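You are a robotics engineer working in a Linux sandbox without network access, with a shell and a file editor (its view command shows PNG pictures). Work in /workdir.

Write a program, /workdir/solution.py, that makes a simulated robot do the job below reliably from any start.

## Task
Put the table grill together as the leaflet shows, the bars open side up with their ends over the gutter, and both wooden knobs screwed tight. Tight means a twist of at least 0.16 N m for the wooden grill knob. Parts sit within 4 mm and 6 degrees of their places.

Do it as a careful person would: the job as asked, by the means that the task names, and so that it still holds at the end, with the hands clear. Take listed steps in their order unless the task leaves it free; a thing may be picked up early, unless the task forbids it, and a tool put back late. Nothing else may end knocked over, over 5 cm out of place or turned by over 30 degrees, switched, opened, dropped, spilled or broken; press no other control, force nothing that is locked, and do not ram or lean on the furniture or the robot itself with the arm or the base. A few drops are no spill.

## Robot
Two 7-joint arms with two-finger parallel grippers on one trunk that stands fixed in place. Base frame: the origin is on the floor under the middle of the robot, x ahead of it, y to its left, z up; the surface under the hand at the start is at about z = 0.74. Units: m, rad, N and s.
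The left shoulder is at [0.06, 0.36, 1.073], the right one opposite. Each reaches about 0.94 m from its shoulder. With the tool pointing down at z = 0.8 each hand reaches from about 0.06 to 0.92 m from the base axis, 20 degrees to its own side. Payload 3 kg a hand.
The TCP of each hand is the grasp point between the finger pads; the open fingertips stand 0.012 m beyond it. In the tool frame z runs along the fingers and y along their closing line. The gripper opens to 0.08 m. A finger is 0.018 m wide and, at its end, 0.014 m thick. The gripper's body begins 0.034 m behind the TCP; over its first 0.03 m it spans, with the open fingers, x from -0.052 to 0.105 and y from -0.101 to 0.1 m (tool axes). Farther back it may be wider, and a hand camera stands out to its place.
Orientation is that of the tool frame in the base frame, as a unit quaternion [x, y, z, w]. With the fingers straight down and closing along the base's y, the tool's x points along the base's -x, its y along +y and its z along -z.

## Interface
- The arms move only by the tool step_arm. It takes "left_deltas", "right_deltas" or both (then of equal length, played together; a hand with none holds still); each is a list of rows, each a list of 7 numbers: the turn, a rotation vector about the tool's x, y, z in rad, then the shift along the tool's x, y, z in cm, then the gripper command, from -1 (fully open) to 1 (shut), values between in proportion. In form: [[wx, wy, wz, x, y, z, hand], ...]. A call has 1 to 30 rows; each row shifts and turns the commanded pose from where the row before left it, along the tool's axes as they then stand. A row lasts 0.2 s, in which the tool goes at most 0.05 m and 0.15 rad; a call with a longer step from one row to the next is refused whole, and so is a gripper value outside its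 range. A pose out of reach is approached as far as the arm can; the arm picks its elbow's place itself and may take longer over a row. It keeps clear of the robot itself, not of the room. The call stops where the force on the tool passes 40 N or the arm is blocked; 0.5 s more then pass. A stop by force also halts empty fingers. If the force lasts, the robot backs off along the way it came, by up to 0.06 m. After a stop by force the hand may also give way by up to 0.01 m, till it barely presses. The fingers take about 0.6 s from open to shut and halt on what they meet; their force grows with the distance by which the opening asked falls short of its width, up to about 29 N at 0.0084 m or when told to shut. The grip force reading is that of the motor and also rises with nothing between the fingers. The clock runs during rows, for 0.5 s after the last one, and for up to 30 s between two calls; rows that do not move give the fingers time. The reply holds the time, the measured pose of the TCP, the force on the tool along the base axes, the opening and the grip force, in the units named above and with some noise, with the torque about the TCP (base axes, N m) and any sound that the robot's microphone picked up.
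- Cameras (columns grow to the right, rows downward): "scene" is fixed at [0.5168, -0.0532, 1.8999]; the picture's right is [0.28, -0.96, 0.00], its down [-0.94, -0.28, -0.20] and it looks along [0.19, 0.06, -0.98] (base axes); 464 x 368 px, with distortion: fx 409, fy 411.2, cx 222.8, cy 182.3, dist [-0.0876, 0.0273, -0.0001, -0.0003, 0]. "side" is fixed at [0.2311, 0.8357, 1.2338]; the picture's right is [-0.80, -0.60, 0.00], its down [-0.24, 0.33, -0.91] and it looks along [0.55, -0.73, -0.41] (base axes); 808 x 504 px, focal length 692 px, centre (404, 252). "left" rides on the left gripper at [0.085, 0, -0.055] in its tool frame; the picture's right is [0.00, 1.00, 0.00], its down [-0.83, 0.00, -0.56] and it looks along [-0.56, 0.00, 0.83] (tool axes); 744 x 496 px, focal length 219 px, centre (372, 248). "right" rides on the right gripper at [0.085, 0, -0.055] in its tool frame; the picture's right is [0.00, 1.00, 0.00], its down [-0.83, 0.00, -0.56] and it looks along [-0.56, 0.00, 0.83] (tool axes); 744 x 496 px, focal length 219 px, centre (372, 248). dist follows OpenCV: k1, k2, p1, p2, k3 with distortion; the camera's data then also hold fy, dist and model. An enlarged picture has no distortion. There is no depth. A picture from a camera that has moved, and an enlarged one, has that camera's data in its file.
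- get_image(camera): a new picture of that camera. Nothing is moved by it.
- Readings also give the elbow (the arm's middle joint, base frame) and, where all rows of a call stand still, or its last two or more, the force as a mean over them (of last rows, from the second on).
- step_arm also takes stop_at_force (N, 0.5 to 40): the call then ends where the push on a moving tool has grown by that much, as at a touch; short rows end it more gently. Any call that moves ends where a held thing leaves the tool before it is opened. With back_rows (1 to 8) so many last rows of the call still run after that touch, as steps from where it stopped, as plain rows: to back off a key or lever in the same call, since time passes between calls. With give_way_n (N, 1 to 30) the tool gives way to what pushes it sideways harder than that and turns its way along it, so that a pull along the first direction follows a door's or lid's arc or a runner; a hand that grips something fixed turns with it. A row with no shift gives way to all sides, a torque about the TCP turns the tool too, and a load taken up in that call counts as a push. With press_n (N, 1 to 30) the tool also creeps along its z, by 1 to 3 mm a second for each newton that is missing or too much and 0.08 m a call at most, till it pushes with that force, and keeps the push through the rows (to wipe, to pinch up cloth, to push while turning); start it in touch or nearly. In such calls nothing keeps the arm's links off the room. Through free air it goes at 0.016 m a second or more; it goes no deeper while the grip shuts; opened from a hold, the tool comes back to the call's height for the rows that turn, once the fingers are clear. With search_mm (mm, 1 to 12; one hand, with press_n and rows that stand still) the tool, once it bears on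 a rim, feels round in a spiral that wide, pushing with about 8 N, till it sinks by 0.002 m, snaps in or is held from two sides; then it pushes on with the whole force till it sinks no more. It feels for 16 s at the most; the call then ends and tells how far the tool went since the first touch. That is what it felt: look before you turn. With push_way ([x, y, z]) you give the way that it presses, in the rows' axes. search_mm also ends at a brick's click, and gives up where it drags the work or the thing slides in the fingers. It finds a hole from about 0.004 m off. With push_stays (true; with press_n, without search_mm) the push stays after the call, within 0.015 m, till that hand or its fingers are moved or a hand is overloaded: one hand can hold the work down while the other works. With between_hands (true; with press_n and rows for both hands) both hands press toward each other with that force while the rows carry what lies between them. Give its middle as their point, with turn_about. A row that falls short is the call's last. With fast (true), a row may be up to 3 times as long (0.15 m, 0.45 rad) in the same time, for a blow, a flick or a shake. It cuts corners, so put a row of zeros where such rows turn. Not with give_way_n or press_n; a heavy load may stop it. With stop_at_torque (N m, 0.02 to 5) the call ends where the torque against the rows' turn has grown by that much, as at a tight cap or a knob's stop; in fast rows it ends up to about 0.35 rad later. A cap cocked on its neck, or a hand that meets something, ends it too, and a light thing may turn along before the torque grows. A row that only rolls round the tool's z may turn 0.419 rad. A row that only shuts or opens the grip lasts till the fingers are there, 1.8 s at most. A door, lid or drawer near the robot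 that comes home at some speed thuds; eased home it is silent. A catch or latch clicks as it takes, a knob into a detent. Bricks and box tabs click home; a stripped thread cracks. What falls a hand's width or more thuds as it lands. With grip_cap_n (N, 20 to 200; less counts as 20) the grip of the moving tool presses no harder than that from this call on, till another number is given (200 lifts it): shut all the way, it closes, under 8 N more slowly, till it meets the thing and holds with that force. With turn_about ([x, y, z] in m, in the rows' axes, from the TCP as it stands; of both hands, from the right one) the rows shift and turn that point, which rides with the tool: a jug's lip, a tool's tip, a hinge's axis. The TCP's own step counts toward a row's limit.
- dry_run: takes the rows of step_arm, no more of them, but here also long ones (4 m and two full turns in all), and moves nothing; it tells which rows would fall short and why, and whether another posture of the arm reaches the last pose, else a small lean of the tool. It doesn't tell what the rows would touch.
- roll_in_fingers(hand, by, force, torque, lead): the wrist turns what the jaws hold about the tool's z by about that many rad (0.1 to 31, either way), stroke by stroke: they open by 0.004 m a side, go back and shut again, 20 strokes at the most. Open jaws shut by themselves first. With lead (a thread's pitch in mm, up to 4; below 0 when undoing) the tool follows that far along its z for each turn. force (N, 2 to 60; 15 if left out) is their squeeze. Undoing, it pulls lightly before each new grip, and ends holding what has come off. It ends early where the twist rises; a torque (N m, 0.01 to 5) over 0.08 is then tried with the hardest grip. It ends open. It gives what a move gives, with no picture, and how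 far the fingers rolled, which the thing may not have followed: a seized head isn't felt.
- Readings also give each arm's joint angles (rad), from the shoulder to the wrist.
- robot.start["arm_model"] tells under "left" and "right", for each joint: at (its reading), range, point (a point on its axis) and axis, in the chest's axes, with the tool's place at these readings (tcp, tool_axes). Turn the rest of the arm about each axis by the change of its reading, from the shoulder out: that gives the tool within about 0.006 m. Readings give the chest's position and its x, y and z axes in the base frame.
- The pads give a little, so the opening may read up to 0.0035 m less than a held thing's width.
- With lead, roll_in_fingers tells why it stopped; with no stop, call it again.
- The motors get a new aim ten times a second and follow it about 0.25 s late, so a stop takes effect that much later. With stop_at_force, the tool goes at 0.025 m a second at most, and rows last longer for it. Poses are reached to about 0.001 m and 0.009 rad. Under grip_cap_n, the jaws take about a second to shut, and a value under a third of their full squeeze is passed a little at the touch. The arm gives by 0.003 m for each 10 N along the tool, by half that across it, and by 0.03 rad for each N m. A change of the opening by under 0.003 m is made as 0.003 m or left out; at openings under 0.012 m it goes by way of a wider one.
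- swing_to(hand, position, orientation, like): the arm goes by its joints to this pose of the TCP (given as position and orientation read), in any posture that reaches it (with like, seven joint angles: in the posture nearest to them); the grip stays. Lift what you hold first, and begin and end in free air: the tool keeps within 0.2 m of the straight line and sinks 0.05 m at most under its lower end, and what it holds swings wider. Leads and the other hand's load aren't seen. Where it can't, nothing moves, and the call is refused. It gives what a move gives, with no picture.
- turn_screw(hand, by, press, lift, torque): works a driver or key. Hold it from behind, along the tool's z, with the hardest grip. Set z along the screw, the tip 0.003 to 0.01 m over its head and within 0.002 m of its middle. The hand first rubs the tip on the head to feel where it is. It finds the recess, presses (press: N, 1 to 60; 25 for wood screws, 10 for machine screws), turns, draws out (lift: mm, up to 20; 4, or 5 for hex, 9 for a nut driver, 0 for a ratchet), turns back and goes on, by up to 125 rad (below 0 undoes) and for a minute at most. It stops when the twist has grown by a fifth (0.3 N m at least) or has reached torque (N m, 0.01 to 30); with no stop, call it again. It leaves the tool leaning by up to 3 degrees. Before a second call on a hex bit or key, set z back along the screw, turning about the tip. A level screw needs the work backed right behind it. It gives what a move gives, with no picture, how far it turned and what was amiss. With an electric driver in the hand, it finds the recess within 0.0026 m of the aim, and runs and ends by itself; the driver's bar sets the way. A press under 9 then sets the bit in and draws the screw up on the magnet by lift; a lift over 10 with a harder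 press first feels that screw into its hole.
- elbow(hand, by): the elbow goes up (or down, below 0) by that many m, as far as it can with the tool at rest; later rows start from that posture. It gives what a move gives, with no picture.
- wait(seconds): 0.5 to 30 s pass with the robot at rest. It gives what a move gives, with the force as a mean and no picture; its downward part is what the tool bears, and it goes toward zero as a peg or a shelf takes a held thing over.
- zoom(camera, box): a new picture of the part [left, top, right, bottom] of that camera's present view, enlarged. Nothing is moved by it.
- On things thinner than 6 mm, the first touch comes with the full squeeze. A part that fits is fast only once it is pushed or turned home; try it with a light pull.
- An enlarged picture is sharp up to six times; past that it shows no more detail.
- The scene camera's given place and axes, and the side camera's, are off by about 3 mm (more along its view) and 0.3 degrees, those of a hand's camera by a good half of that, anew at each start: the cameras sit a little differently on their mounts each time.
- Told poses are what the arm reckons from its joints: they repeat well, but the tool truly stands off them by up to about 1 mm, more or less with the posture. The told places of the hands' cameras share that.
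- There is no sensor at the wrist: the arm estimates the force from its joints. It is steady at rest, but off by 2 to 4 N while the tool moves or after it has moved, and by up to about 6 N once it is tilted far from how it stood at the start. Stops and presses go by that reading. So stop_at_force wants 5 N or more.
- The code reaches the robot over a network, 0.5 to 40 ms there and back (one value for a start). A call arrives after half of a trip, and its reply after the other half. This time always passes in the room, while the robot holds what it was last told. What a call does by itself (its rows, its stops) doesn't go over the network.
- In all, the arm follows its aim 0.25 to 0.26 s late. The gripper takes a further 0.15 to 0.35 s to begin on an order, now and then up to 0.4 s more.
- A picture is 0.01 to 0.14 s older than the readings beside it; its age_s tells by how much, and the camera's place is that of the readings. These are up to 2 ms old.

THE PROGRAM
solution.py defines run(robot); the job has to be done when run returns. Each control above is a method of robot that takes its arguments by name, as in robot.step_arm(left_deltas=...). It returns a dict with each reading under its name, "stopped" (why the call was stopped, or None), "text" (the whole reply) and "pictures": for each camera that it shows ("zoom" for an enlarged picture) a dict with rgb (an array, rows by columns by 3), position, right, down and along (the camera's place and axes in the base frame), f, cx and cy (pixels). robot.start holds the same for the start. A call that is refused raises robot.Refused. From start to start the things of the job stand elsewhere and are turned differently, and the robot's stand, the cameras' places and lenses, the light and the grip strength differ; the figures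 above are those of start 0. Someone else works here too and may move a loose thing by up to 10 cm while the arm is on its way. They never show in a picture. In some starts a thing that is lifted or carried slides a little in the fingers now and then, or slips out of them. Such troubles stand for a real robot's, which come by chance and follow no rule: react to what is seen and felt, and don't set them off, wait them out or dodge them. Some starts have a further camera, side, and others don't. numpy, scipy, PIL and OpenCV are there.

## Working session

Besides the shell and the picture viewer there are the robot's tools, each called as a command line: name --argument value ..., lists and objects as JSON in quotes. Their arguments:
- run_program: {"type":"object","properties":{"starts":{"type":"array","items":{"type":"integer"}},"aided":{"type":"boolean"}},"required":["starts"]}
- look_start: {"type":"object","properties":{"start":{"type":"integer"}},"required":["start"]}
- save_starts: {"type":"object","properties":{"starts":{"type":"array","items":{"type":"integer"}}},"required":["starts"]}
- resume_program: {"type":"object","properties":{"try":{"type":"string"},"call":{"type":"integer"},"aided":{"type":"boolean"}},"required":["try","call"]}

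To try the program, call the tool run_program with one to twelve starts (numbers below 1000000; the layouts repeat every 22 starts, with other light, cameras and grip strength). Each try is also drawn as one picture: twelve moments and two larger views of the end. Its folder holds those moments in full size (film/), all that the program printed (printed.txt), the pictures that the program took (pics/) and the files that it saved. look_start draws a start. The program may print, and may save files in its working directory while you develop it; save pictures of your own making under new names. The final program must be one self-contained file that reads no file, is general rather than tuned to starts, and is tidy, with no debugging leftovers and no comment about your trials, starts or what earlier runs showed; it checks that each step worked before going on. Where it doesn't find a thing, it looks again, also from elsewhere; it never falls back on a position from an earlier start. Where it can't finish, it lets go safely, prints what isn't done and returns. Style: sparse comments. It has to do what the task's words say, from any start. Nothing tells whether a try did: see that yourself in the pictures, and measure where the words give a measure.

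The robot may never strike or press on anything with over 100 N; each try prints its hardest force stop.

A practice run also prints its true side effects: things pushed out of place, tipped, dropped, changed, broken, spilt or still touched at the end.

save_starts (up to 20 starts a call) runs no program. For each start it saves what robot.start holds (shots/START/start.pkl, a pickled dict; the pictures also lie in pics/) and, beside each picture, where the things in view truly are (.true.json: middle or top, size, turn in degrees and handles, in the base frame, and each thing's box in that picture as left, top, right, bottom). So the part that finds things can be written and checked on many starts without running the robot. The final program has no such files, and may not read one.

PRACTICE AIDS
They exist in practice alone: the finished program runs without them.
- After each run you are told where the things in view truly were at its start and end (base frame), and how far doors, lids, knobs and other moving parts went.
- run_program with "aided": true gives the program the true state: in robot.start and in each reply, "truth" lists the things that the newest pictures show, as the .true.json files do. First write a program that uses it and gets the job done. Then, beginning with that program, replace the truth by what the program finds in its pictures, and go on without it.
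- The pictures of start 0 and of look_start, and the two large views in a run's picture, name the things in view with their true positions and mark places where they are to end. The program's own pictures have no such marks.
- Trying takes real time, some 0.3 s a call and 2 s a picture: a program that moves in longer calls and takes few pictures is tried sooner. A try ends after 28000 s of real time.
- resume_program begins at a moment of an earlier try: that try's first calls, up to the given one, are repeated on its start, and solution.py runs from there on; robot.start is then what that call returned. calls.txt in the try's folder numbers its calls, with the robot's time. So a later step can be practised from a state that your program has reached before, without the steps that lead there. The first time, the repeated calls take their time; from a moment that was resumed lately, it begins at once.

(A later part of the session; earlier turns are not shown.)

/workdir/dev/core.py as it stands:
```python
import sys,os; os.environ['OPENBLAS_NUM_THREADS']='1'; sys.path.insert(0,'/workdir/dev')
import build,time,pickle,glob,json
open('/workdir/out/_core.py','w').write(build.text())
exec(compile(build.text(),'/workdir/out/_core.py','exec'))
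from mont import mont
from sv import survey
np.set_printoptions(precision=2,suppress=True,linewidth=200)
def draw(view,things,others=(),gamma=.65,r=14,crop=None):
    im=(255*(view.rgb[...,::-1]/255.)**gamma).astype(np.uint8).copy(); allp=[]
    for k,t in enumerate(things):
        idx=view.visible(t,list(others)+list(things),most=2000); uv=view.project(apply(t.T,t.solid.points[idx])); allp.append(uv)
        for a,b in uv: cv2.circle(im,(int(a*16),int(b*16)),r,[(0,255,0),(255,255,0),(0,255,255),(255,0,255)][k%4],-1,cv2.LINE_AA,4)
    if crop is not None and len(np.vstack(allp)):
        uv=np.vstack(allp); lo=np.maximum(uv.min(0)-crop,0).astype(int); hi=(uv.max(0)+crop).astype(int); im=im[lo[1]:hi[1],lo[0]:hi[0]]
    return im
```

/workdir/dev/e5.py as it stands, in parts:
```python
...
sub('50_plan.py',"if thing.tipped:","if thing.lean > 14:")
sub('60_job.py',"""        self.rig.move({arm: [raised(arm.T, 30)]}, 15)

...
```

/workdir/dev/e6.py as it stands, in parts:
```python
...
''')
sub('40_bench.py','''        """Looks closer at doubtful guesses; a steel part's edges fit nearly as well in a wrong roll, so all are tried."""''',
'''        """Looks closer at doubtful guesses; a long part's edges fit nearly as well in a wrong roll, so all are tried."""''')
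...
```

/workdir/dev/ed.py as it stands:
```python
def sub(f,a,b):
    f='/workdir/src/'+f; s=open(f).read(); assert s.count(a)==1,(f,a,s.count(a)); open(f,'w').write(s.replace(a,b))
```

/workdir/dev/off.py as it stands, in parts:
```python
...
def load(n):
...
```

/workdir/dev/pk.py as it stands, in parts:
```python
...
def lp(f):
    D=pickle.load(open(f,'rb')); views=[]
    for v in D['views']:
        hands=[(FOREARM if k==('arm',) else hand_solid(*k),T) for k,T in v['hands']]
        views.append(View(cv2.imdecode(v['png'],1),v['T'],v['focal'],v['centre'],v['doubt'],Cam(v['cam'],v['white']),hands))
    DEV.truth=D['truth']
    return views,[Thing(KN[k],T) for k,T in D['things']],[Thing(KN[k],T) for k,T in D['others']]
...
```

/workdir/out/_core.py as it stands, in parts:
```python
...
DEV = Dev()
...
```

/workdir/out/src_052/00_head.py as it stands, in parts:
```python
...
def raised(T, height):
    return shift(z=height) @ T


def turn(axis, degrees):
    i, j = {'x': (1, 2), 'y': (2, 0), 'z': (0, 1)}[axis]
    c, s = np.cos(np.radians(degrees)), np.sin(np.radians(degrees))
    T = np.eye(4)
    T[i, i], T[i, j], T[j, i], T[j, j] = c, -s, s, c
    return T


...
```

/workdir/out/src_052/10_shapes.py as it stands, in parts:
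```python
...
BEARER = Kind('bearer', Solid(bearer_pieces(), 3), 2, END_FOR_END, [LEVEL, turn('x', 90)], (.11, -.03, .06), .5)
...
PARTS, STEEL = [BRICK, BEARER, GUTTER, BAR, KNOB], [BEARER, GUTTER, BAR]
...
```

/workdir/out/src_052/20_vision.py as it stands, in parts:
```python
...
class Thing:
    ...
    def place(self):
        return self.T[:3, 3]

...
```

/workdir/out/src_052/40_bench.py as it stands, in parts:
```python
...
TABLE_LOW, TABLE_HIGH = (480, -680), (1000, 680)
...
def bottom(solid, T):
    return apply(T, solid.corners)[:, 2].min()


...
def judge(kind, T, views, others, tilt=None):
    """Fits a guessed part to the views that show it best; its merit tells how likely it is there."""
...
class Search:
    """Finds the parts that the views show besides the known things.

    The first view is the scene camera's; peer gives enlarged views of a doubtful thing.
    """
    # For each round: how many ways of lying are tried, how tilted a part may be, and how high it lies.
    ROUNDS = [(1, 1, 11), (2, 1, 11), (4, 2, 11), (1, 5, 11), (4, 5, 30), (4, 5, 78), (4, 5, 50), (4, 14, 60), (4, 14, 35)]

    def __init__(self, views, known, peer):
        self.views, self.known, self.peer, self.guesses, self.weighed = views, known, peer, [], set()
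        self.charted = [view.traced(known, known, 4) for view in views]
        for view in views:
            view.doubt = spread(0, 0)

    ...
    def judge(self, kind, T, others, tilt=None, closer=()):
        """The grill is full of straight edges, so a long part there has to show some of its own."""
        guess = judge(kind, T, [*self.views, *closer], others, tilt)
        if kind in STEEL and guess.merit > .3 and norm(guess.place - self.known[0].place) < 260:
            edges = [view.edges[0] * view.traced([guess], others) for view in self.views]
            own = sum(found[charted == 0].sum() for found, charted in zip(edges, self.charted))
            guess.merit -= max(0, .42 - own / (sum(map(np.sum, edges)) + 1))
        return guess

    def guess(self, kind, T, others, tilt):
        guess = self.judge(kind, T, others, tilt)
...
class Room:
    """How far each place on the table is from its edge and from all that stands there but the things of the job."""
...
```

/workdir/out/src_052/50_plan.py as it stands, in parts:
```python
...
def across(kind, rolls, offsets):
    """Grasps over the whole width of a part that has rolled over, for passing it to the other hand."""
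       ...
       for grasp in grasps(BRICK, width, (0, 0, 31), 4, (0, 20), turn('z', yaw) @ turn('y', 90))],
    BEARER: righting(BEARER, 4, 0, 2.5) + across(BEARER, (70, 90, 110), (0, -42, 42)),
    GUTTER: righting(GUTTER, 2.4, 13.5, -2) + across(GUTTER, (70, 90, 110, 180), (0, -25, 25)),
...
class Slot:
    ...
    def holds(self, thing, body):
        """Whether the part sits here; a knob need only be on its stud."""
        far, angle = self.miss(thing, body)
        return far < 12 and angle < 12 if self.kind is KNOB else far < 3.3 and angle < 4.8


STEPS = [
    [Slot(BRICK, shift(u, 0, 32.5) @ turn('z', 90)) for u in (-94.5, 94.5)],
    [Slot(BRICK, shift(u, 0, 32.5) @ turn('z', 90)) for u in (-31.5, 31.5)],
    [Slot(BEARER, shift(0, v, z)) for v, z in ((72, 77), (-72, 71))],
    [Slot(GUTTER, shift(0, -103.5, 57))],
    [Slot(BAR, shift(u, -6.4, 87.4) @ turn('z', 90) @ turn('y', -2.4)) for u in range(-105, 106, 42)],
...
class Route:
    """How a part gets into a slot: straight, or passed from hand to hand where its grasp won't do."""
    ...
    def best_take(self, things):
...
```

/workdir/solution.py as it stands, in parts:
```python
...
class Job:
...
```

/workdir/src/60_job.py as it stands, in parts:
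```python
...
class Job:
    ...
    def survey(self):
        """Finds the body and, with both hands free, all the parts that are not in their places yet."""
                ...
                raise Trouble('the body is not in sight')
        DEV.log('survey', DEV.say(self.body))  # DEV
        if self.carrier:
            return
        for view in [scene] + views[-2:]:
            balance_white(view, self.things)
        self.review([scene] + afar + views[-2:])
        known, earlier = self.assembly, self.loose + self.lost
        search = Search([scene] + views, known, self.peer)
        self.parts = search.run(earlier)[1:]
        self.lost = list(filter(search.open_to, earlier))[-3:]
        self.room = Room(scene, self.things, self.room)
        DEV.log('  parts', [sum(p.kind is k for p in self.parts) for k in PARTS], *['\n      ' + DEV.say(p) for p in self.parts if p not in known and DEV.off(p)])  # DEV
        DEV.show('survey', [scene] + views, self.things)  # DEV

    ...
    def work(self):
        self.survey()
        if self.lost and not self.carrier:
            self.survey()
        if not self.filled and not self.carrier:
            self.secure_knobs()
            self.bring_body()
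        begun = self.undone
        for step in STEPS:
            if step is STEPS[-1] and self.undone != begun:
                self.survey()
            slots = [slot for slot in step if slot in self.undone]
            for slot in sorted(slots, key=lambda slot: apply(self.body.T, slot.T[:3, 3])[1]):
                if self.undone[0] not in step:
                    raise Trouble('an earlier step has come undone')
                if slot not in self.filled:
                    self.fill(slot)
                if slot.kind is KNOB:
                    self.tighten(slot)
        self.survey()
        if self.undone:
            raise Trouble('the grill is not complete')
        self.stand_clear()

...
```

```bash
cd /workdir/runs/052_start191; sed -n '268,312p' calls.txt | tr '\n' ';' | cut -c1-1500; echo; python3 - <<'E'
import glob,json,os
fs=sorted(glob.glob('pics/*_zoom.json'))
print(len(fs), json.load(open(fs[-1])))
for f in fs:
    j=json.load(open(f)); n=int(os.path.basename(f).split('_')[0])
    if 280<n<370 or n>640: print(n, {k:j[k] for k in j if k in('camera','position','f','time_s')})
E
cat /workdir/dev/tail_resume.py; cat /workdir/dev/tail_stop.py
```

```text
268 356.1 s dry_run;269 358.6 s step_arm;270 358.6 s zoom;271 377.4 s zoom;272 377.5 s zoom;273 391.9 s swing_to;274 392.8 s step_arm;275 392.8 s dry_run;276 395.8 s step_arm;277 395.8 s zoom;278 397.4 s step_arm;279 397.4 s zoom;280 398.7 s step_arm;281 401.0 s step_arm;282 402.1 s step_arm;283 403.6 s step_arm;284 403.7 s dry_run;285 408.8 s step_arm;286 408.8 s zoom;287 408.9 s zoom;288 408.9 s zoom;289 410.7 s step_arm;290 415.8 s step_arm;291 415.8 s zoom;292 415.8 s zoom;293 415.9 s zoom;294 418.2 s step_arm;295 419.9 s step_arm;296 420.0 s zoom;297 420.0 s zoom;298 420.1 s zoom;299 422.3 s dry_run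;300 427.6 s step_arm;301 427.7 s zoom;302 429.3 s step_arm;303 429.3 s zoom;304 430.9 s step_arm;305 433.5 s step_arm;306 434.4 s step_arm;307 435.1 s step_arm;308 436.7 s step_arm;309 438.2 s step_arm;310 440.1 s step_arm;311 441.8 s step_arm;312 445.3 s swing_to;

275 {'position': [0.5998, -0.1423, 1.0666], 'right': [-0.0033, 1.0, -0.0004], 'down': [0.8986, 0.0032, 0.4388], 'along': [0.4388, 0.0011, -0.8986], 'f': 1206.3, 'cx': 2050.1, 'cy': 1366.8, 'age_s': 0.015}
281 {'position': [0.2699, 0.5228, 2.2711], 'f': 1128.0}
283 {'position': [0.2699, 0.5228, 2.2711], 'f': 1128.0}
284 {'position': [0.2699, 0.5228, 2.2711], 'f': 1122.9}
285 {'position': [0.2699, 0.5228, 2.2711], 'f': 1128.5}
286 {'position': [0.2699, 0.5228, 2.2711], 'f': 1128.0}
287 {'position': [0.2889, 0.4914, 1.0256], 'f': 775.5}
288 {'position': [0.2885, -0.4917, 1.0262], 'f': 730.3}
292 {'position': [0.6748, 0.3336, 1.0909], 'f': 360.3}
296 {'position': [0.6745, -0.3266, 1.092], 'f': 360.3}
299 {'position': [0.619, 0.1696, 1.0677], 'f': 259.7}
302 {'position': [0.62, -0.1613, 1.0674], 'f': 258.9}
303 {'position': [0.619, 0.1698, 1.0677], 'f': 556.7}
305 {'position': [0.62, -0.1613, 1.0674], 'f': 546.5}
310 {'position': [0.6732, -0.2074, 0.9561], 'f': 276.5}
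313 {'position': [0.6719, -0.2067, 0.8871], 'f': 233.3}
320 {'position': [0.2699, 0.5228, 2.2711], 'f': 1318.5}
321 {'position': [0.2891, 0.4922, 1.0256], 'f': 978.1}
322 {'position': [0.7143, -0.0467, 0.9316], 'f': 218.9}
325 {'position': [0.2699, 0.5228, 2.2711], 'f': 1318.5}
326 {'position': [0.289, 0.4921, 1.0257], 'f': 969.3}
327 {'position': [0.7154, -0.046, 0.8984], 'f': 218.9}
331 {'position': [0.2699, 0.5228, 2.2711], 'f': 1318.5}
332 {'position': [0.2891, 0.4921, 1.0257], 'f': 969.3}
333 {'position': [0.715, -0.0458, 0.9571], 'f': 234.6}
336 {'position': [0.7051, -0.2189, 0.9311], 'f': 299.4}
338 {'position': [0.7063, -0.2175, 0.8622], 'f': 255.6}
350 {'position': [0.2699, 0.5228, 2.2711], 'f': 1128.0}
351 {'position': [0.2699, 0.5228, 2.2711], 'f': 1128.0}
352 {'position': [0.2699, 0.5228, 2.2711], 'f': 1122.9}
353 {'position': [0.2699, 0.5228, 2.2711], 'f': 1128.5}
354 {'position': [0.2699, 0.5228, 2.2711], 'f': 1128.0}
355 {'position': [0.289, 0.4922, 1.0257], 'f': 775.5}
356 {'position': [0.2886, -0.4919, 1.0271], 'f': 730.3}
360 {'position': [0.6692, 0.3389, 1.0915], 'f': 365.5}
364 {'position': [0.6691, -0.3223, 1.0924], 'f': 363.1}
367 {'position': [0.6143, 0.1743, 1.0668], 'f': 261.8}
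641 {'position': [0.5998, -0.1423, 1.0666], 'f': 748.7}
642 {'position': [0.5997, 0.1885, 1.0663], 'f': 1308.0}
643 {'position': [0.5998, -0.1423, 1.0666], 'f': 1308.0}
644 {'position': [0.5997, 0.1885, 1.0663], 'f': 748.7}
645 {'position': [0.5998, -0.1423, 1.0666], 'f': 748.7}
646 {'position': [0.5997, 0.1885, 1.0663], 'f': 1308.0}
647 {'position': [0.5998, -0.1423, 1.0666], 'f': 909.8}
648 {'position': [0.5997, 0.1885, 1.0663], 'f': 374.4}
649 {'position': [0.5998, -0.1423, 1.0666], 'f': 1313.3}
650 {'position': [0.5997, 0.1885, 1.0663], 'f': 568.4}
652 {'position': [0.5998, -0.1423, 1.0666], 'f': 561.5}
653 {'position': [0.5997, 0.1885, 1.0663], 'f': 1313.3}
654 {'position': [0.5998, -0.1423, 1.0666], 'f': 480.4}
655 {'position': [0.5997, 0.1885, 1.0663], 'f': 1313.3}
656 {'position': [0.5998, -0.1423, 1.0666], 'f': 1313.3}
657 {'position': [0.5997, 0.1885, 1.0663], 'f': 1146.8}
658 {'position': [0.5998, -0.1423, 1.0666], 'f': 1206.3}


_run = run
def run(robot):
    global Job
    start = dict(robot.start)
    if 'left' not in start['pictures']:
        start.update(robot.wait(seconds=.5))
        start['pictures'] = {}
        for cam in ('left', 'right', 'scene'):
            reply = robot.get_image(camera=cam); start['pictures'][cam] = reply['pictures'][cam]
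        DEV.truth = reply['truth']
    class Shim:
        def __getattr__(self, name): return start if name == 'start' else getattr(robot, name)
    job = Job(Shim())
    job.rig.grip({arm: 80 if arm.width > 20 or arm.width < 1 else 12 for arm in job.rig.arms})
    job.rig.play({arm: arm.through([raised(arm.T, 70)]) for arm in job.rig.arms if arm.T[2, 3] < 900} or {job.rig.left: [job.rig.left.T]})
    for arm in job.rig.arms:
        arm.opening = 80; job.park(arm); job.rig.calibrate(arm)
    DEV.truth = robot.get_image(camera='scene')['truth']
    true = DEV.true_things()
    job.body = [t for t in true if t.kind is BODY][0]
    for step in STEPS:
        for slot in step:
            for t in true:
                if t.kind is slot.kind and norm(t.place - (job.body.T @ slot.T)[:3, 3]) < 6:
                    t.T = job.body.T @ slot.T; job.filled[slot] = t; job.parts.append(t)
    if any(s.kind is BAR for s in job.filled):
        for slot in STEPS[0] + STEPS[1] + STEPS[2]:
            if slot not in job.filled:
                t = Thing(slot.kind, job.body.T @ slot.T); job.filled[slot] = t; job.parts.append(t)
    job.ground = ConvexHull(np.array([[530, -520], [920, -520], [920, 560], [530, 560]])).equations
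    def once(views):
        job.body.match = 0; del job.fit_body
    job.fit_body = once
    DEV.log('resumed', len(job.filled))
    Job = lambda robot: job
    _run(robot)


class Done(BaseException): pass
_fill = Job.fill
def _stop(self, slot):
    if DEV.calls > LIMIT: raise Done()
    _fill(self, slot)
Job.fill = _stop
_run2 = run
def run(robot):
    try: _run2(robot)
    except Done: pass
```

```bash
cd /workdir; sed -n 283,318p src/50_plan.py; grep -n "BEARER" src/10_shapes.py; sed -n '/^BEARER/,/^GUTTER/p' src/10_shapes.py
```

```text
    def takes(self, things):
        """Each way to take one of the things: (cost, arm, thing, twin, grasp)."""
        job = self.job
        things = [thing for thing in things if way_out(thing, job.assembly) is not None]
        for thing, arm in itertools.product(things, job.rig.arms):
            way, lying = norm(thing.place - job.body.place) / 300, thing.T
            others = [other for other in job.things if other is not thing]
            usable = list(itertools.product(self.kind.twins, GRASPS[self.kind]))
            if thing.lean > 14:
                usable += [(twin, grasp) for twin, grasp in itertools.product(self.kind.twins, RESCUES[self.kind])
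                           if abs((lying @ twin @ grasp.T)[2, 1]) < .27]
            for twin, grasp in usable:
                cost = take_cost(arm, Thing(self.kind, lying @ twin), grasp, others, job.room)[0]
                if cost < np.inf:
                    yield cost + way + job.misgiving(thing, lying @ twin @ grasp.T), arm, thing, twin, grasp

    def best_take(self, things):
        takes, best = sorted(self.takes(things), key=first), (np.inf, None)
        for passes in range(3):
            for cost, arm, thing, twin, grasp in takes:
                if cost + 5 * passes < best[0]:
                    cost += self.onward(arm, grasp.becomes, passes)[0]
                    best = min(best, (cost, (arm, thing, twin, grasp)), key=first)
            if best[0] < AWKWARD:
                break
        return best

    def best_shove(self, things, limit):
        """A short slide that makes one of the things cheaper to take than limit: (arm, tool pose, shift)."""
        job, best, things = self.job, (limit, None), things * (self.kind is not BEARER)
        for length, thing, angle in itertools.product((15, 35, 65, 100, 135), things, range(0, 360, 45)):
            if length > 65 and best[0] < np.inf:
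                break
            lying, others = thing.T, [other for other in job.things if other is not thing]
            move = length * turn('z', heading(lying[:3, 0]) + angle)[:3, 0]
            way = [shift(*share * move) @ lying for share in (0, .25, .5, .75, 1)]
210:BEARER = Kind('bearer', Solid(bearer_pieces(), 3), 2, END_FOR_END, [LEVEL, turn('x', 90)], (.11, -.03, .06), .5)
216:PARTS, STEEL = [BRICK, BEARER, GUTTER, BAR, KNOB], [BEARER, GUTTER, BAR]
BEARER = Kind('bearer', Solid(bearer_pieces(), 3), 2, END_FOR_END, [LEVEL, turn('x', 90)], (.11, -.03, .06), .5)
GUTTER = Kind('gutter', Solid(gutter_pieces(), 3), 1, END_FOR_END,
```

```bash
cd /workdir/runs/052_start191; python3 - <<'E'
import cv2,numpy as np
ims=[]
for n in (313,336,338,364,360,658):
    i=cv2.imread('pics/%03d_zoom.png'%n); i=cv2.resize(i,(620,int(620*i.shape[0]/i.shape[1])))
    c=np.zeros((420,620,3),np.uint8); c[:min(420,len(i))]=i[:420]; cv2.putText(c,str(n),(5,20),0,.7,(0,255,255),2); ims.append(c)
cv2.imwrite('/workdir/out/a.jpg',np.vstack([np.hstack(ims[:3]),np.hstack(ims[3:])]))
E
cd /workdir/dev; python3 build.py; cat tail_resume.py >> ../solution.py; cat >> ../solution.py <<'E'

class Done(BaseException): pass
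_fill = Job.fill
def _stop(self, slot):
    DEV.fills = getattr(DEV, 'fills', 0) + 1
    if DEV.fills > 1: raise Done()
    _fill(self, slot)
Job.fill = _stop
_run2 = run
def run(robot):
    try: _run2(robot)
    except Done: pass
E
sed -n '/^def bearer_pieces/,/^def gutter_pieces/p' ../src/10_shapes.py; sed -n '/^class Thing/,$p' ../src/10_shapes.py | head -40
```

```text
def bearer_pieces():
    notches = (np.arange(6) - 2.5) * 42
    starts = [[(-139, -15), (-139, 15)]] + [[(x, -15), (x, 5), (x + 12.8, 15)] for x in notches]
    ends = [[(x, -15), (x, 5), (x - 12.8, 15)] for x in notches] + [[(139, -15), (139, 15)]]
    return [prism(1, (-2, 2), a + b) for a, b in zip(starts, ends)]


def gutter_pieces():
```

View /workdir/out/a.jpg

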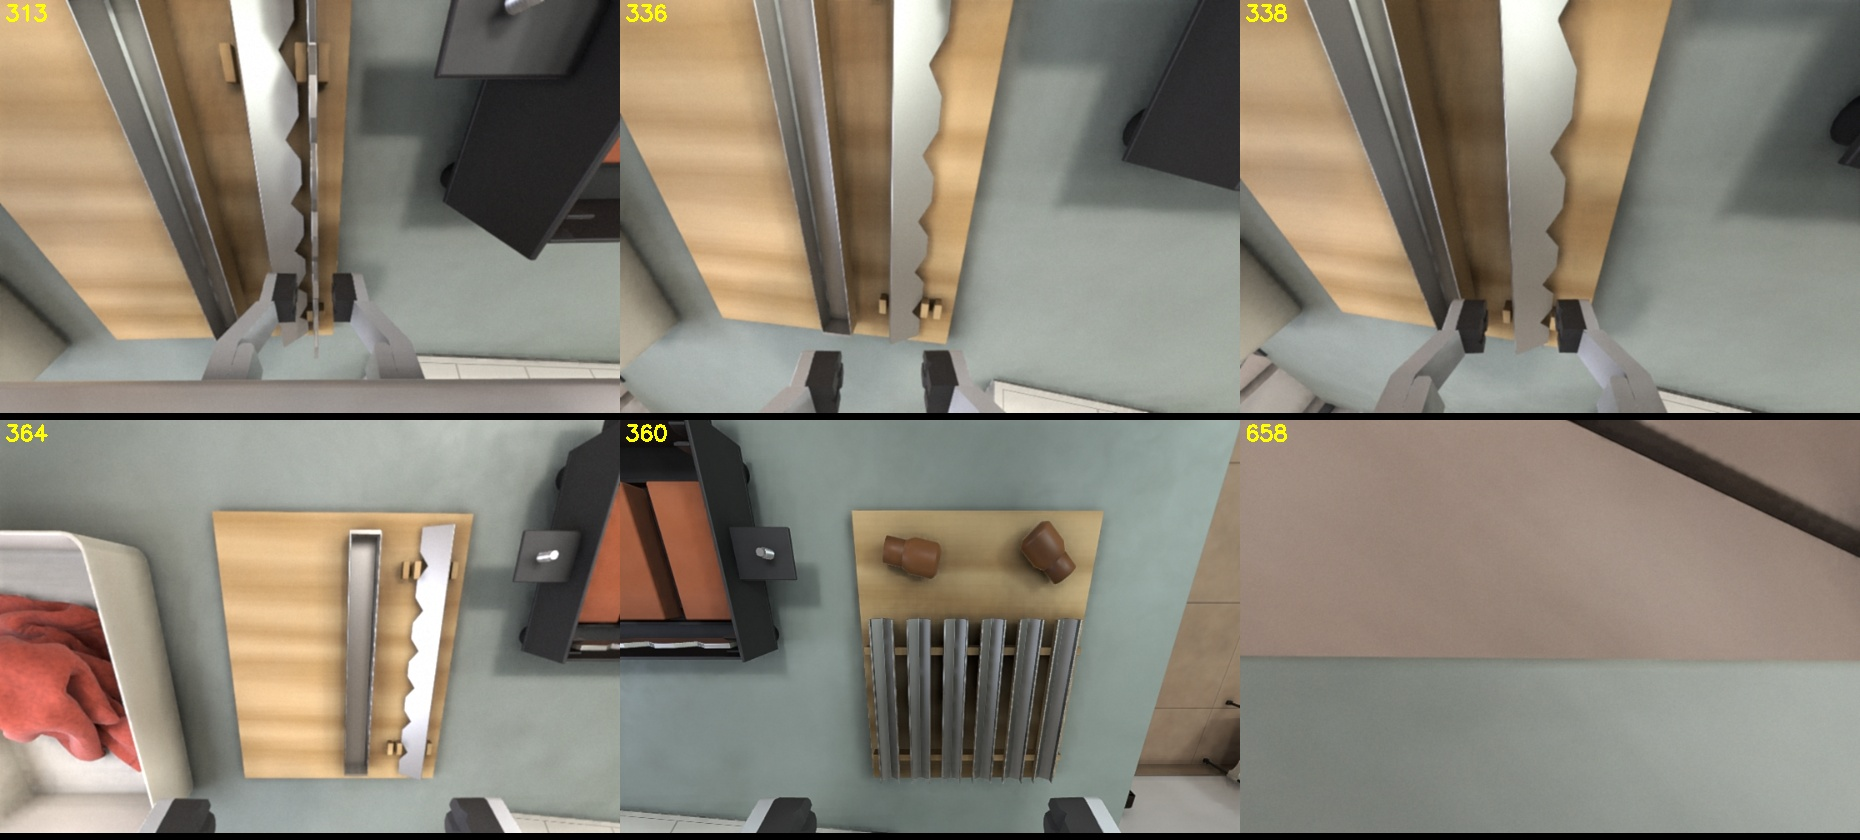

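resume_program --try "052_start191" --call 311 --aided true

```text
start 191: the program ran to its end; ended at 580 s after 79 calls; force stops 0; side effects: none; picture: runs/053_start191/film.png
truly, at the start (base frame, m): table grill body middle [0.734, 0.052, 0.781], turned -90.0 degrees; grill bar middle [0.795, 0.48, 0.766], turned -90.0 degrees; grill bar middle [0.795, 0.442, 0.766], turned -90.0 degrees; grill bar middle [0.795, 0.404, 0.766], turned -90.0 degrees; grill bar middle [0.795, 0.366, 0.766], turned -90.0 degrees; grill bar middle [0.795, 0.328, 0.766], turned -90.0 degrees; grill bar middle [0.795, 0.29, 0.766], turned -90.0 degrees; notched bearer middle [0.75, -0.205, 0.766], turned 0.0 degrees; notched bearer middle [0.75, -0.242, 0.766], turned 0.0 degrees; grease gutter middle [0.75, -0.29, 0.762], turned 0.0 degrees; fire brick middle [0.678, -0.344, 0.763], turned -90.0 degrees; fire brick middle [0.678, -0.408, 0.763], turned -90.0 degrees; fire brick middle [0.822, -0.344, 0.763], turned -90.0 degrees; fire brick middle [0.822, -0.408, 0.763], turned -90.0 degrees; wooden grill knob middle [0.613, 0.439, 0.767], turned 44.0 degrees; wooden grill knob middle [0.613, 0.322, 0.767], turned -102.0 degrees
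truly, at the end (base frame, m): table grill body middle [0.624, 0.031, 0.781], turned -90.0 degrees; grill bar middle [0.795, 0.48, 0.766], turned -90.0 degrees; grill bar middle [0.795, 0.442, 0.766], turned -90.0 degrees; grill bar middle [0.795, 0.404, 0.766], turned -90.0 degrees; grill bar middle [0.795, 0.366, 0.766], turned -90.0 degrees; grill bar middle [0.795, 0.328, 0.766], turned -90.0 degrees; grill bar middle [0.795, 0.29, 0.766], turned -90.0 degrees; notched bearer middle [0.713, 0.032, 0.817], turned 90.0 degrees; notched bearer middle [0.751, -0.22, 0.761], turned 0.0 degrees; grease gutter middle [0.75, -0.29, 0.762], turned 0.0 degrees; fire brick middle [0.641, -0.064, 0.772], turned -90.0 degrees; fire brick middle [0.641, -0.002, 0.772], turned -90.0 degrees; fire brick middle [0.642, 0.126, 0.772], turned -90.0 degrees; fire brick middle [0.642, 0.062, 0.772], turned -90.0 degrees; wooden grill knob middle [0.638, 0.452, 0.766], turned 135.0 degrees; wooden grill knob middle [0.64, 0.323, 0.767], turned 168.0 degrees
Setback: no bearer can be taken
```

```bash
cd /workdir; cp out/final_052.py solution.py; cut -c1-230 runs/053_start191/log.txt; ls runs/053_start191; cat dev/t_out.py; cat dev/pk.py; grep -n "class Thing" -A22 src/*.py | cut -d- -f3- | head -40
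```

```text
[3 445s]    swung left (0.51 0.25) [ -42.7  -51.5   19.2  170.9   51.8   61.7 -101.3]
[5 446s] pads left 0.67 [ 0.4  0.6 -1.6]
[6 450s]    swung right (0.37 0.12) [ -42.9  -51.5   19.4  170.8   51.8   61.9 -101.5]
[8 451s] pads right 0.62 [1.7 0.2 0.5]
[8 451s] resumed 5
[16 455s]    swung left (0.59 0.26) [ 3.4 35.3 -0.8 73.1  1.2 83.6  2.6]
[20 460s]    swung right (0.82 0.21) [ 2.7 35.3 -1.3 73.1  1.2 83.7  1.3]
[29 466s] survey body [641.7  31.2 739.4] yaw -90.1 pitch 0.0 roll 0.0 m 0.00 err[ 0.2  0.2 -0.6] 0
[29 466s]   review brick [642.1 126.2 771.5] yaw -0.1 pitch 0.1 roll 0.3 m 0.69 err[ 0.1  0.2 -0.5] 0 (0.70 0.28) 0.67
[29 466s]   review brick [641.1 -64.1 771.9] yaw -0.2 pitch -0.1 roll -0.6 m 0.65 err[ 0.1 -0.1 -0.1] 0 (0.90 0.61) 0.65
[29 466s]   review brick [641.9  61.3 771.5] yaw 0.1 pitch 0.1 roll -0.0 m 0.70 err[-0.1 -0.7 -0.5] 0 (1.47 0.17) 0.67
[29 466s]   review brick [641.4  -2.1 771.6] yaw -0.0 pitch 0.1 roll 0.1 m 0.72 err[ 0.4 -0.1 -0.4] 0 (1.80 0.12) 0.72
[29 466s]   review bearer [713.6  31.2 816.7] yaw -90.1 pitch 0.1 roll 0.5 m 0.59 err[ 0.6 -0.8 -0.3] 0 (0.43 0.47) 0.59
[31 466s]   weighed gutter [ 753.3 -293.8  768.4] yaw 0.1 pitch 0.3 roll 93.6 m 0.32 err[ 3.3 -3.8  6.4] 0 0.47 -> gutter [ 749.6 -290.6  758.7] yaw 179.9 pitch 0.1 roll 1.8 m 0.38 err[-0.4 -0.6 -3.3] 0 0.53
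[33 466s]   weighed bearer [ 505.8 -518.2  758.6] yaw 89.9 pitch -0.5 roll -9.4 m 0.25 err[-245.2 -298.2   -2.4] 90 0.40 -> bearer [ 505.7 -552.   758.2] yaw 89.9 pitch -0.4 roll -9.1 m 0.21 err[-245.3 -332.    -2.8] 90 0.36
[35 466s]   weighed bearer [ 502.  -515.6  783.3] yaw 89.5 pitch -2.8 roll -9.4 m 0.29 err[-249.  -295.6   22.3] 90 0.44 -> bearer [ 509.  -511.   783.6] yaw 89.9 pitch -0.5 roll -37.3 m 0.26 err[-242.  -291.    22.6] 90 0.36
[37 466s]   weighed bearer [ 643.7 -657.9  779.6] yaw 95.3 pitch 20.6 roll -14.9 m 0.28 err[-107.3 -437.9   18.6] 85 0.43 -> bearer [ 638.1 -672.3  762.6] yaw 95.9 pitch 22.1 roll 27.4 m 0.16 err[-112.9 -452.3    1.6] 85 0.31
[39 466s]   weighed bearer [500.1 283.6 807.5] yaw 91.2 pitch 3.8 roll -12.1 m 0.31 err[-212.9  251.6   -9.5] 4 0.42 -> bearer [499.7 295.8 809.2] yaw 90.4 pitch 0.7 roll 165.7 m 0.36 err[-213.3  263.8   -7.8] 1 0.47
[41 466s]   weighed bearer [ 749.6 -223.1  766.2] yaw 0.2 pitch -0.6 roll 91.2 m 0.37 err[-1.4 -3.1  5.2] 1 0.42 -> bearer [ 751.  -220.1  760.7] yaw -0.0 pitch -0.1 roll 136.0 m 0.36 err[-0.  -0.1 -0.3] 0 0.41
[43 466s]   weighed bearer [ 751.1 -220.4  759.5] yaw 0.1 pitch -0.3 roll 120.3 m 0.54 err[ 0.1 -0.4 -1.5] 0 0.59 -> bearer [ 750.9 -218.8  761. ] yaw 0.0 pitch -0.2 roll 121.5 m 0.60 err[-0.1  1.2  0. ] 0 0.68
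[43 466s]   parts (4 2 1 6 2)
[43 466s] == fill bearer [  0. -72.  71.]
[43 466s] shove inf inf None
[43 466s] !!!!!!!! TROUBLE no bearer can be taken
[48 548s]    swung right (0.69 0.21) [ -43.   -51.6   19.6  170.7   51.7   62.  -101.4]
[50 553s]    swung left (0.37 0.20) [ -43.   -51.5   19.7  170.8   52.    61.7 -101.6]
[59 557s]    swung left (0.45 0.24) [ 1.6 32.4 -1.1 77.6  1.  82.1  0.4]
[63 562s]    swung right (0.28 0.26) [ 4.9 32.8 -1.3 77.2  1.6 82.1  3.3]
[72 568s] survey body [641.5  31.1 739.8] yaw -90.1 pitch 0.0 roll -0.1 m 0.41 err[ 0.   0.1 -0.2] 0
[72 568s]   review brick [641.8 126.4 772.2] yaw -0.1 pitch 0.0 roll 0.7 m 0.65 err[-0.2  0.4  0.2] 0 (0.88 0.67) 0.65
[72 568s]   review brick [641.  -63.9 772.1] yaw -0.2 pitch -0.2 roll -0.6 m 0.65 err[0.  0.1 0.1] 0 (0.59 0.62) 0.65
[72 568s]   review brick [641.6  61.5 772.1] yaw 0.1 pitch 0.1 roll 0.0 m 0.70 err[-0.4 -0.5  0.1] 0 (1.04 0.23) 0.70
[72 568s]   review brick [641.1  -2.  772.1] yaw -0.1 pitch 0.1 roll 0.0 m 0.70 err[ 0.1 -0.   0.1] 0 (1.66 0.15) 0.67
[72 568s]   review bearer [713.3  31.5 816.7] yaw -90.1 pitch -0.0 roll 0.5 m 0.59 err[ 0.3 -0.5 -0.3] 0 (0.66 0.61) 0.59
[74 568s]   weighed bearer [ 751.  -220.4  759.5] yaw 0.1 pitch -0.2 roll 120.4 m 0.53 err[-0.  -0.4 -1.5] 0 0.57 -> bearer [ 750.7 -219.   761.1] yaw -0.0 pitch -0.3 roll 121.5 m 0.59 err[-0.3  1.   0.1] 0 0.67
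[74 568s]   parts (4 2 1 6 2)
calls.txt
d043_survey.jpg
d043_survey.pkl
d074_survey.jpg
d074_survey.pkl
film
film.png
log.txt
pics
printed.txt
room.png
solution.py
from pk import *
DEV.quiet=True; DEV.log=lambda *a: '-v' in sys.argv and print('   ',*map(DEV.fmt,a))
class R:
    def __init__(s,n): s.start=pickle.load(open(f'../shots/{n}/start.pkl','rb'))
for f in [a for a in sys.argv[1:] if a[0]!='-']:
    V,T,O=lp('../runs/'+f); t0=time.time(); job=Job(R(0)); job.body=T[0]; job.parts=T[1:]
    for step in STEPS:
        for s in step:
            for t in T[1:]:
                if s.kind is t.kind and s.holds(t,T[0]): job.filled[s]=t
    if '-s' in sys.argv: job.parts=Search(V,job.assembly,lambda t:[]).run(())[1:]
    job.room=Room(V[0],job.things)
    print(f,'%.0fs'%(time.time()-t0),[sum(p.kind is k for p in job.parts) for k in PARTS])
    for p in job.loose:
        t0=time.time(); w=way_out(p,job.assembly); dt=time.time()-t0
        if p in job.aboard or w is None or w.any():
            slot=sorted([s for s in job.undone if s.kind is p.kind],key=lambda slot: apply(job.body.T, slot.T[:3, 3])[1])[0]
            c,take=Route(job,slot).best_take([p])
            print('   ',DEV.say(p),'way',w,'%.2fs'%dt,'cost %.1f'%c,take and take[0].name,flush=True)
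from core import *
KN={k.name:k for k in [BODY]+PARTS}
class Cam:
    def __init__(s,name,white): s.name=name; s.fix=np.eye(4); s.white=white
def lp(f):
    D=pickle.load(open(f,'rb')); views=[]
    for v in D['views']:
        hands=[(FOREARM if k==('arm',) else hand_solid(*k),T) for k,T in v['hands']]
        views.append(View(cv2.imdecode(v['png'],1),v['T'],v['focal'],v['centre'],v['doubt'],Cam(v['cam'],v['white']),hands))
    DEV.truth=D['truth']
    return views,[Thing(KN[k],T) for k,T in D['things']],[Thing(KN[k],T) for k,T in D['others']]
def crop(v,c,r,things,s=6,cols=((0,255,0),(0,0,255),(255,255,0))):
    p=v.project(np.array(c,float)); M=np.array([[s,0,-s*(p[0]-r)],[0,s,-s*(p[1]-r)]])
    im=cv2.warpAffine((255*(v.rgb[...,::-1]/255.)**.7).astype(np.uint8),M,(2*r*s,2*r*s),flags=cv2.INTER_CUBIC)
    for t,col in zip(things,cols):
        for a,b in (v.project(apply(t.T,t.solid.points[v.visible(t,[],3000)]))-p+r)*s: cv2.circle(im,(int(a),int(b)),1,col,-1)
    return im
src/20_vision.py:58:class Thing:
    def __init__(self, kind, T):
        self.kind, self.solid, self.T = kind, kind.solid, T
        self.match, self.merit, self.origin = 0, 0, T

    @property
    def place(self):
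        return self.T[:3, 3]

    @property
    def lean(self):
        """By what angle it has tipped from its usual way of lying."""
        upright = max((self.T @ twin)[2, 2] for twin in self.kind.twins)
        return np.degrees(np.arccos(min(1, upright))) * (self.kind is not KNOB)

    def freedom(self, doubt):
        """That doubt about its pose, less what no picture can tell: a knob's roll."""
        axis = np.r_[0, 0, 0, self.T[:3, 0]] * (self.kind is KNOB)
        return doubt - np.outer(axis, axis @ doubt)


class View:
    """An undistorted picture. Its camera T may be corrected by a fit, as far as doubt allows."""
```

```bash
cd /workdir/dev && python3 - <<'E'
from ed import sub
sub('50_plan.py',"across(BEARER, (70, 90, 110), (0, -42, 42))","across(BEARER, range(60, 141, 10), (0, -42, 42))")
sub('40_bench.py','''    The first view is the scene camera's; peer gives enlarged views of a doubtful thing.
''','''    The first view is the scene camera's; peer gives enlarged views of a doubtful thing; the table begins at front.
''')
sub('40_bench.py','''    def __init__(self, views, known, peer):
        self.views, self.known, self.peer, self.guesses, self.weighed = views, known, peer, [], set()
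''','''    def __init__(self, views, known, peer, front):
        self.views, self.known, self.peer, self.front = views, known, peer, front
        self.guesses, self.weighed = [], set()
''')
sub('40_bench.py','''        """The grill is full of straight edges, so a long part there has to show some of its own."""
        guess = judge(kind, T, [*self.views, *closer], others, tilt)
''','''        """The table's edge is no long part, and one among the grill's many edges has to show some of its own."""
        guess = judge(kind, T, [*self.views, *closer], others, tilt)
        if kind in STEEL and abs(guess.T[1, 0]) > .98 and guess.place[0] < self.front + 20:
            guess.merit = 0
''')
sub('60_job.py',"Search([scene] + views, known, self.peer)","Search([scene] + views, known, self.peer, self.room.front if self.room else TABLE_LOW[0])")
sub('60_job.py','''        if self.lost and not self.carrier:
            self.survey()
''','''        # A lost part may lie in the body, where the next ones of its kind would cover it.
        if not self.carrier and {part.kind for part in self.lost} & {part.kind for part in self.loose}:
            self.survey()
''')
E
cat > t_191.py <<'E'
from pk import *
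DEV.quiet=True
class R:
    def __init__(s,n): s.start=pickle.load(open(f'../shots/{n}/start.pkl','rb'))
V,T,O=lp('../runs/053_start191/d074_survey.pkl'); job=Job(R(0)); job.body=T[0]; job.parts=T[1:]
for step in STEPS:
    for s in step:
        for t in T[1:]:
            if s.kind is t.kind and s.holds(t,T[0]): job.filled[s]=t
job.room=Room(V[0],job.things); print('front',job.room.front)
p=[p for p in job.loose if p.kind is BEARER][0]; slot=[s for s in job.undone if s.kind is BEARER][0]; T0=p.T
for roll in (121.5,35,55,65,75,82,98,105,115,128,135,146):
    t0=time.time(); p.T=T0@turn('x',roll-121.5); p.T=raised(p.T,751.5-bottom(p.solid,p.T))
    c,take=Route(job,slot).best_take([p])
    print(roll,'cost %.1f'%c,take and (take[0].name,round(take[3].width,1),take[3].T[:3,3]),'%.0fs'%(time.time()-t0),flush=True)
E
cat > t_front.py <<'E'
from pk import *
import glob
for d in sorted(glob.glob('../runs/0[3-5]*'))[-40:]:
    f=sorted(glob.glob(d+'/d*_survey.pkl'))
    if f:
        V,T,O=lp(f[0]); print(d.split('_')[-1],Room(V[0],T).front,end='; ',flush=True)
E
(timeout 100 python3 t_front.py > ../out/n1.txt 2>&1 &) ; timeout 170 python3 t_191.py; cat ../out/n1.txt
```

```text
front 512
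121.5 cost 45.5 ('right', np.float64(28.0), array([42.  ,  2.83, -1.63])) 4s
35 cost 5.4 ('right', np.float64(8.9), array([-0.  ,  3.01, 15.21])) 0s
55 cost 5.5 ('right', np.float64(11.7), array([-0.  ,  7.98, 16.73])) 0s
65 cost 50.7 ('right', np.float64(29.6), array([42.  ,  5.16,  1.88])) 2s
75 cost 48.2 ('right', np.float64(30.2), array([42.  ,  7.81,  1.38])) 2s
82 cost 46.6 ('right', np.float64(30.2), array([-42.  ,   7.81,   1.38])) 2s
98 cost 47.3 ('right', np.float64(30.2), array([42.  ,  7.81, -1.38])) 3s
105 cost 46.9 ('right', np.float64(30.2), array([42.  ,  7.81, -1.38])) 3s
115 cost 47.3 ('right', np.float64(29.6), array([-42.  ,   5.16,  -1.88])) 3s
128 cost 18.8 ('right', np.float64(25.6), array([42.  ,  3.96, -3.33])) 2s
135 cost 18.4 ('right', np.float64(25.6), array([-46.1 ,   4.69,  -3.93])) 4s
146 cost 18.1 ('right', np.float64(22.3), array([-46.1 ,   4.96,  -5.91])) 2s
start139 564; start139 564; start139 564; start174 512; start176 512; start177 560; start178 512; start179 512; start180 512; start181 512; start178 512; start180 512; start181 512; start182 512; start191 512; 
```

```bash
cd /workdir/dev && python3 - <<'E'
from ed import sub
sub('40_bench.py','''        if kind in STEEL and abs(guess.T[1, 0]) > .98 and guess.place[0] < self.front + 20:
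            guess.merit = 0
''','')
sub('40_bench.py','''            guess.merit -= max(0, .42 - own / (sum(map(np.sum, edges)) + 1))
''','''            guess.merit -= max(0, .42 - own / (sum(map(np.sum, edges)) + 1))
        elif kind in STEEL and abs(guess.T[1, 0]) > .98 and guess.place[0] < self.front + 8:
            guess.merit = 0
''')
E
sed -n '/    def judge(self/,/return guess/p' ../src/40_bench.py
python3 build.py; cat tail_resume.py >> ../solution.py; cat >> ../solution.py <<'E'

class Done(BaseException): pass
_fill = Job.fill
def _stop(self, slot):
    DEV.fills = getattr(DEV, 'fills', 0) + 1
    if DEV.fills > 3 or slot.kind is not BEARER: raise Done()
    _fill(self, slot)
Job.fill = _stop
_run2 = run
def run(robot):
    try: _run2(robot)
    except Done: pass
E
```

```text
    def judge(self, kind, T, others, tilt=None, closer=()):
        """The table's edge is no long part, and one among the grill's many edges has to show some of its own."""
        guess = judge(kind, T, [*self.views, *closer], others, tilt)
        if kind in STEEL and guess.merit > .3 and norm(guess.place - self.known[0].place) < 260:
            edges = [view.edges[0] * view.traced([guess], others) for view in self.views]
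            own = sum(found[charted == 0].sum() for found, charted in zip(edges, self.charted))
            guess.merit -= max(0, .42 - own / (sum(map(np.sum, edges)) + 1))
        elif kind in STEEL and abs(guess.T[1, 0]) > .98 and guess.place[0] < self.front + 8:
            guess.merit = 0
        return guess
```

resume_program --try "052_start191" --call 311 --aided true

```text
start 191: the program ran to its end; ended at 693 s after 150 calls; force stops 0; side effects: none; picture: runs/054_start191/film.png
truly, at the start (base frame, m): table grill body middle [0.734, 0.052, 0.781], turned -90.0 degrees; grill bar middle [0.795, 0.48, 0.766], turned -90.0 degrees; grill bar middle [0.795, 0.442, 0.766], turned -90.0 degrees; grill bar middle [0.795, 0.404, 0.766], turned -90.0 degrees; grill bar middle [0.795, 0.366, 0.766], turned -90.0 degrees; grill bar middle [0.795, 0.328, 0.766], turned -90.0 degrees; grill bar middle [0.795, 0.29, 0.766], turned -90.0 degrees; notched bearer middle [0.75, -0.205, 0.766], turned 0.0 degrees; notched bearer middle [0.75, -0.242, 0.766], turned 0.0 degrees; grease gutter middle [0.75, -0.29, 0.762], turned 0.0 degrees; fire brick middle [0.678, -0.344, 0.763], turned -90.0 degrees; fire brick middle [0.678, -0.408, 0.763], turned -90.0 degrees; fire brick middle [0.822, -0.344, 0.763], turned -90.0 degrees; fire brick middle [0.822, -0.408, 0.763], turned -90.0 degrees; wooden grill knob middle [0.613, 0.439, 0.767], turned 44.0 degrees; wooden grill knob middle [0.613, 0.322, 0.767], turned -102.0 degrees
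truly, at the end (base frame, m): table grill body middle [0.624, 0.031, 0.781], turned -90.0 degrees; grill bar middle [0.795, 0.48, 0.766], turned -90.0 degrees; grill bar middle [0.795, 0.442, 0.766], turned -90.0 degrees; grill bar middle [0.795, 0.404, 0.766], turned -90.0 degrees; grill bar middle [0.795, 0.366, 0.766], turned -90.0 degrees; grill bar middle [0.795, 0.328, 0.766], turned -90.0 degrees; grill bar middle [0.795, 0.29, 0.766], turned -90.0 degrees; notched bearer middle [0.713, 0.032, 0.817], turned 90.0 degrees; notched bearer middle [0.751, -0.22, 0.766], turned 0.0 degrees; grease gutter middle [0.75, -0.29, 0.762], turned 0.0 degrees; fire brick middle [0.641, -0.064, 0.772], turned -90.0 degrees; fire brick middle [0.641, -0.002, 0.772], turned -90.0 degrees; fire brick middle [0.642, 0.126, 0.772], turned -90.0 degrees; fire brick middle [0.642, 0.062, 0.772], turned -90.0 degrees; wooden grill knob middle [0.638, 0.452, 0.766], turned 135.0 degrees; wooden grill knob middle [0.64, 0.323, 0.767], turned 168.0 degrees
Setback: no bearer can be taken
Setback: the fingers did not get round the bearer
Setback: no bearer can be taken
```

```bash
cd /workdir; cp out/final_052.py solution.py; grep -v "review\|swung" runs/054_start191/log.txt | cut -c1-220
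```

```text
[5 446s] pads left 0.66 [ 0.3  0.4 -1.5]
[8 451s] pads right 0.62 [1.8 0.7 0.4]
[8 451s] resumed 5
[29 466s] survey body [641.8  31.2 739.5] yaw -90.1 pitch 0.0 roll 0.0 m 0.00 err[ 0.3  0.2 -0.5] 0
[31 466s]   weighed bearer [ 506.2 -523.3  759.3] yaw 89.9 pitch -0.5 roll -9.5 m 0.26 err[-244.8 -303.3   -1.7] 90 0.41 -> bearer [ 506.1 -536.1  758.5] yaw 89.9 pitch -0.5 roll -8.6 m 0.22 err[-244.9 -316.1   -2.5] 90 
[33 466s]   weighed bearer [ 502.6 -516.3  782.6] yaw 89.6 pitch -2.7 roll -9.2 m 0.28 err[-248.4 -296.3   21.6] 90 0.43 -> bearer [ 506.1 -535.9  758.1] yaw 89.9 pitch -0.5 roll -8.1 m 0.20 err[-244.9 -315.9   -2.9] 90 
[35 466s]   weighed bearer [ 496.4 -216.5  831.3] yaw 88.9 pitch -6.8 roll -15.7 m 0.31 err[-254.6    3.5   70.3] 89 0.42 -> bearer [ 494.3 -219.4  833.8] yaw 89.0 pitch -6.6 roll 171.8 m 0.58 err[-256.7    0.6   72.8] 8
[35 466s]   parts (4 2 1 6 2) 
      bearer [ 494.3 -219.4  833.8] yaw 89.0 pitch -6.6 roll 171.8 m 0.58 err[-256.7    0.6   72.8] 89
[35 466s] == fill bearer [  0. -72.  71.]
[35 466s] shove inf inf None
[35 466s] !!!!!!!! TROUBLE no bearer can be taken
[64 530s] survey body [641.7  31.1 739.9] yaw -90.1 pitch 0.0 roll -0.0 m 0.41 err[ 0.2  0.1 -0.1] 0
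[66 530s]   weighed bearer [ 494.3 -219.2  833.6] yaw 88.9 pitch -7.0 roll 171.8 m 0.58 err[-256.7    0.8   72.6] 89 0 -> bearer [ 494.4 -219.6  833.6] yaw 88.9 pitch -6.9 roll 171.8 m 0.34 err[-256.6    0.4   72.6] 89 0
[68 530s]   weighed bearer [ 645.4 -665.7  774.4] yaw 94.0 pitch 16.0 roll -14.3 m 0.29 err[-105.6 -445.7   13.4] 86 0.44 -> bearer [ 636.5 -665.   772.2] yaw 94.8 pitch 17.9 roll 27.5 m 0.17 err[-114.5 -445.    11.2] 85
[70 530s]   weighed bearer [ 645.5 -709.5  773.8] yaw 92.7 pitch 10.7 roll -13.3 m 0.33 err[-105.5 -489.5   12.8] 87 0.48 -> bearer [ 636.6 -664.7  771.2] yaw 94.8 pitch 18.3 roll 27.1 m 0.17 err[-114.4 -444.7   10.2] 85
[72 530s]   weighed bearer [649.3 619.  796.9] yaw -0.0 pitch 0.4 roll 3.7 m 0.39 err[-63.7 587.  -20.1] 90 0.42 -> bearer [656.5 618.8 799.5] yaw 0.1 pitch -0.7 roll 3.7 m 0.34 err[-56.5 586.8 -17.5] 90 0.37
[74 530s]   weighed bearer [ 751.2 -220.4  759.4] yaw 0.1 pitch -0.2 roll 120.2 m 0.53 err[ 0.2 -0.4 -1.6] 0 0.57 -> bearer [ 751.1 -218.9  761.3] yaw 0.0 pitch -0.2 roll 121.4 m 0.59 err[0.1 1.1 0.3] 0 0.67
[74 530s]   parts (4 2 1 6 2)
[74 530s] == fill bearer [  0. -72.  71.]
[74 530s] shove 45.43 45.43 None
[74 530s] plan 45.43 right [ 751.1 -218.9  761.3] [42.   2.8 -1.6] [ 0.  -0.9  0.5]
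[79 598s]   seen bearer [ 751.  -220.1  761.8] yaw -0.1 pitch -0.2 roll 121.0 m 0.57 err[-0.  -0.1  0.8] 0
[81 600s]   seen bearer [ 751.  -219.9  761.4] yaw -0.1 pitch 0.1 roll 121.1 m 0.54 err[-0.   0.1  0.4] 0
[83 603s]   down -0.54 [ 0.3 -0.5 -0.5] [-0.8 -0.4  0. ] 31.00
[84 604s]   shut 4.00 30.30 [ 0.3 -1.7  2.1]
[84 604s] !!!!!!!! TROUBLE the fingers did not get round the bearer
[112 631s] survey body [641.5  31.1 739.7] yaw -90.1 pitch 0.0 roll -0.1 m 0.41 err[ 0.   0.1 -0.3] 0
[114 631s]   weighed bearer [ 751.6 -224.3  765.7] yaw -0.1 pitch -0.3 roll -12.9 m 0.35 err[ 0.6 -4.3 -0.3] 0 0.50 -> bearer [ 750.9 -220.3  764.2] yaw -0.0 pitch -0.4 roll -179.5 m 0.54 err[-0.1 -0.3 -1.8] 0 0.69
[114 631s]   parts (4 2 1 6 2)
[114 631s] == fill bearer [  0. -72.  71.]
[114 631s] shove inf inf None
[114 631s] !!!!!!!! TROUBLE no bearer can be taken
[143 680s] survey body [641.6  31.1 739.7] yaw -90.1 pitch 0.1 roll -0.2 m 0.41 err[ 0.1  0.1 -0.3] 0
[145 680s]   weighed bearer [ 751.  -220.6  764.7] yaw 0.0 pitch -0.6 roll -178.7 m 0.45 err[-0.  -0.6 -1.3] 1 0.60 -> bearer [ 751.  -220.4  764.2] yaw -0.0 pitch -0.4 roll -179.5 m 0.53 err[ 0.  -0.4 -1.8] 0 0.68
[145 680s]   parts (4 2 1 6 2)
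```

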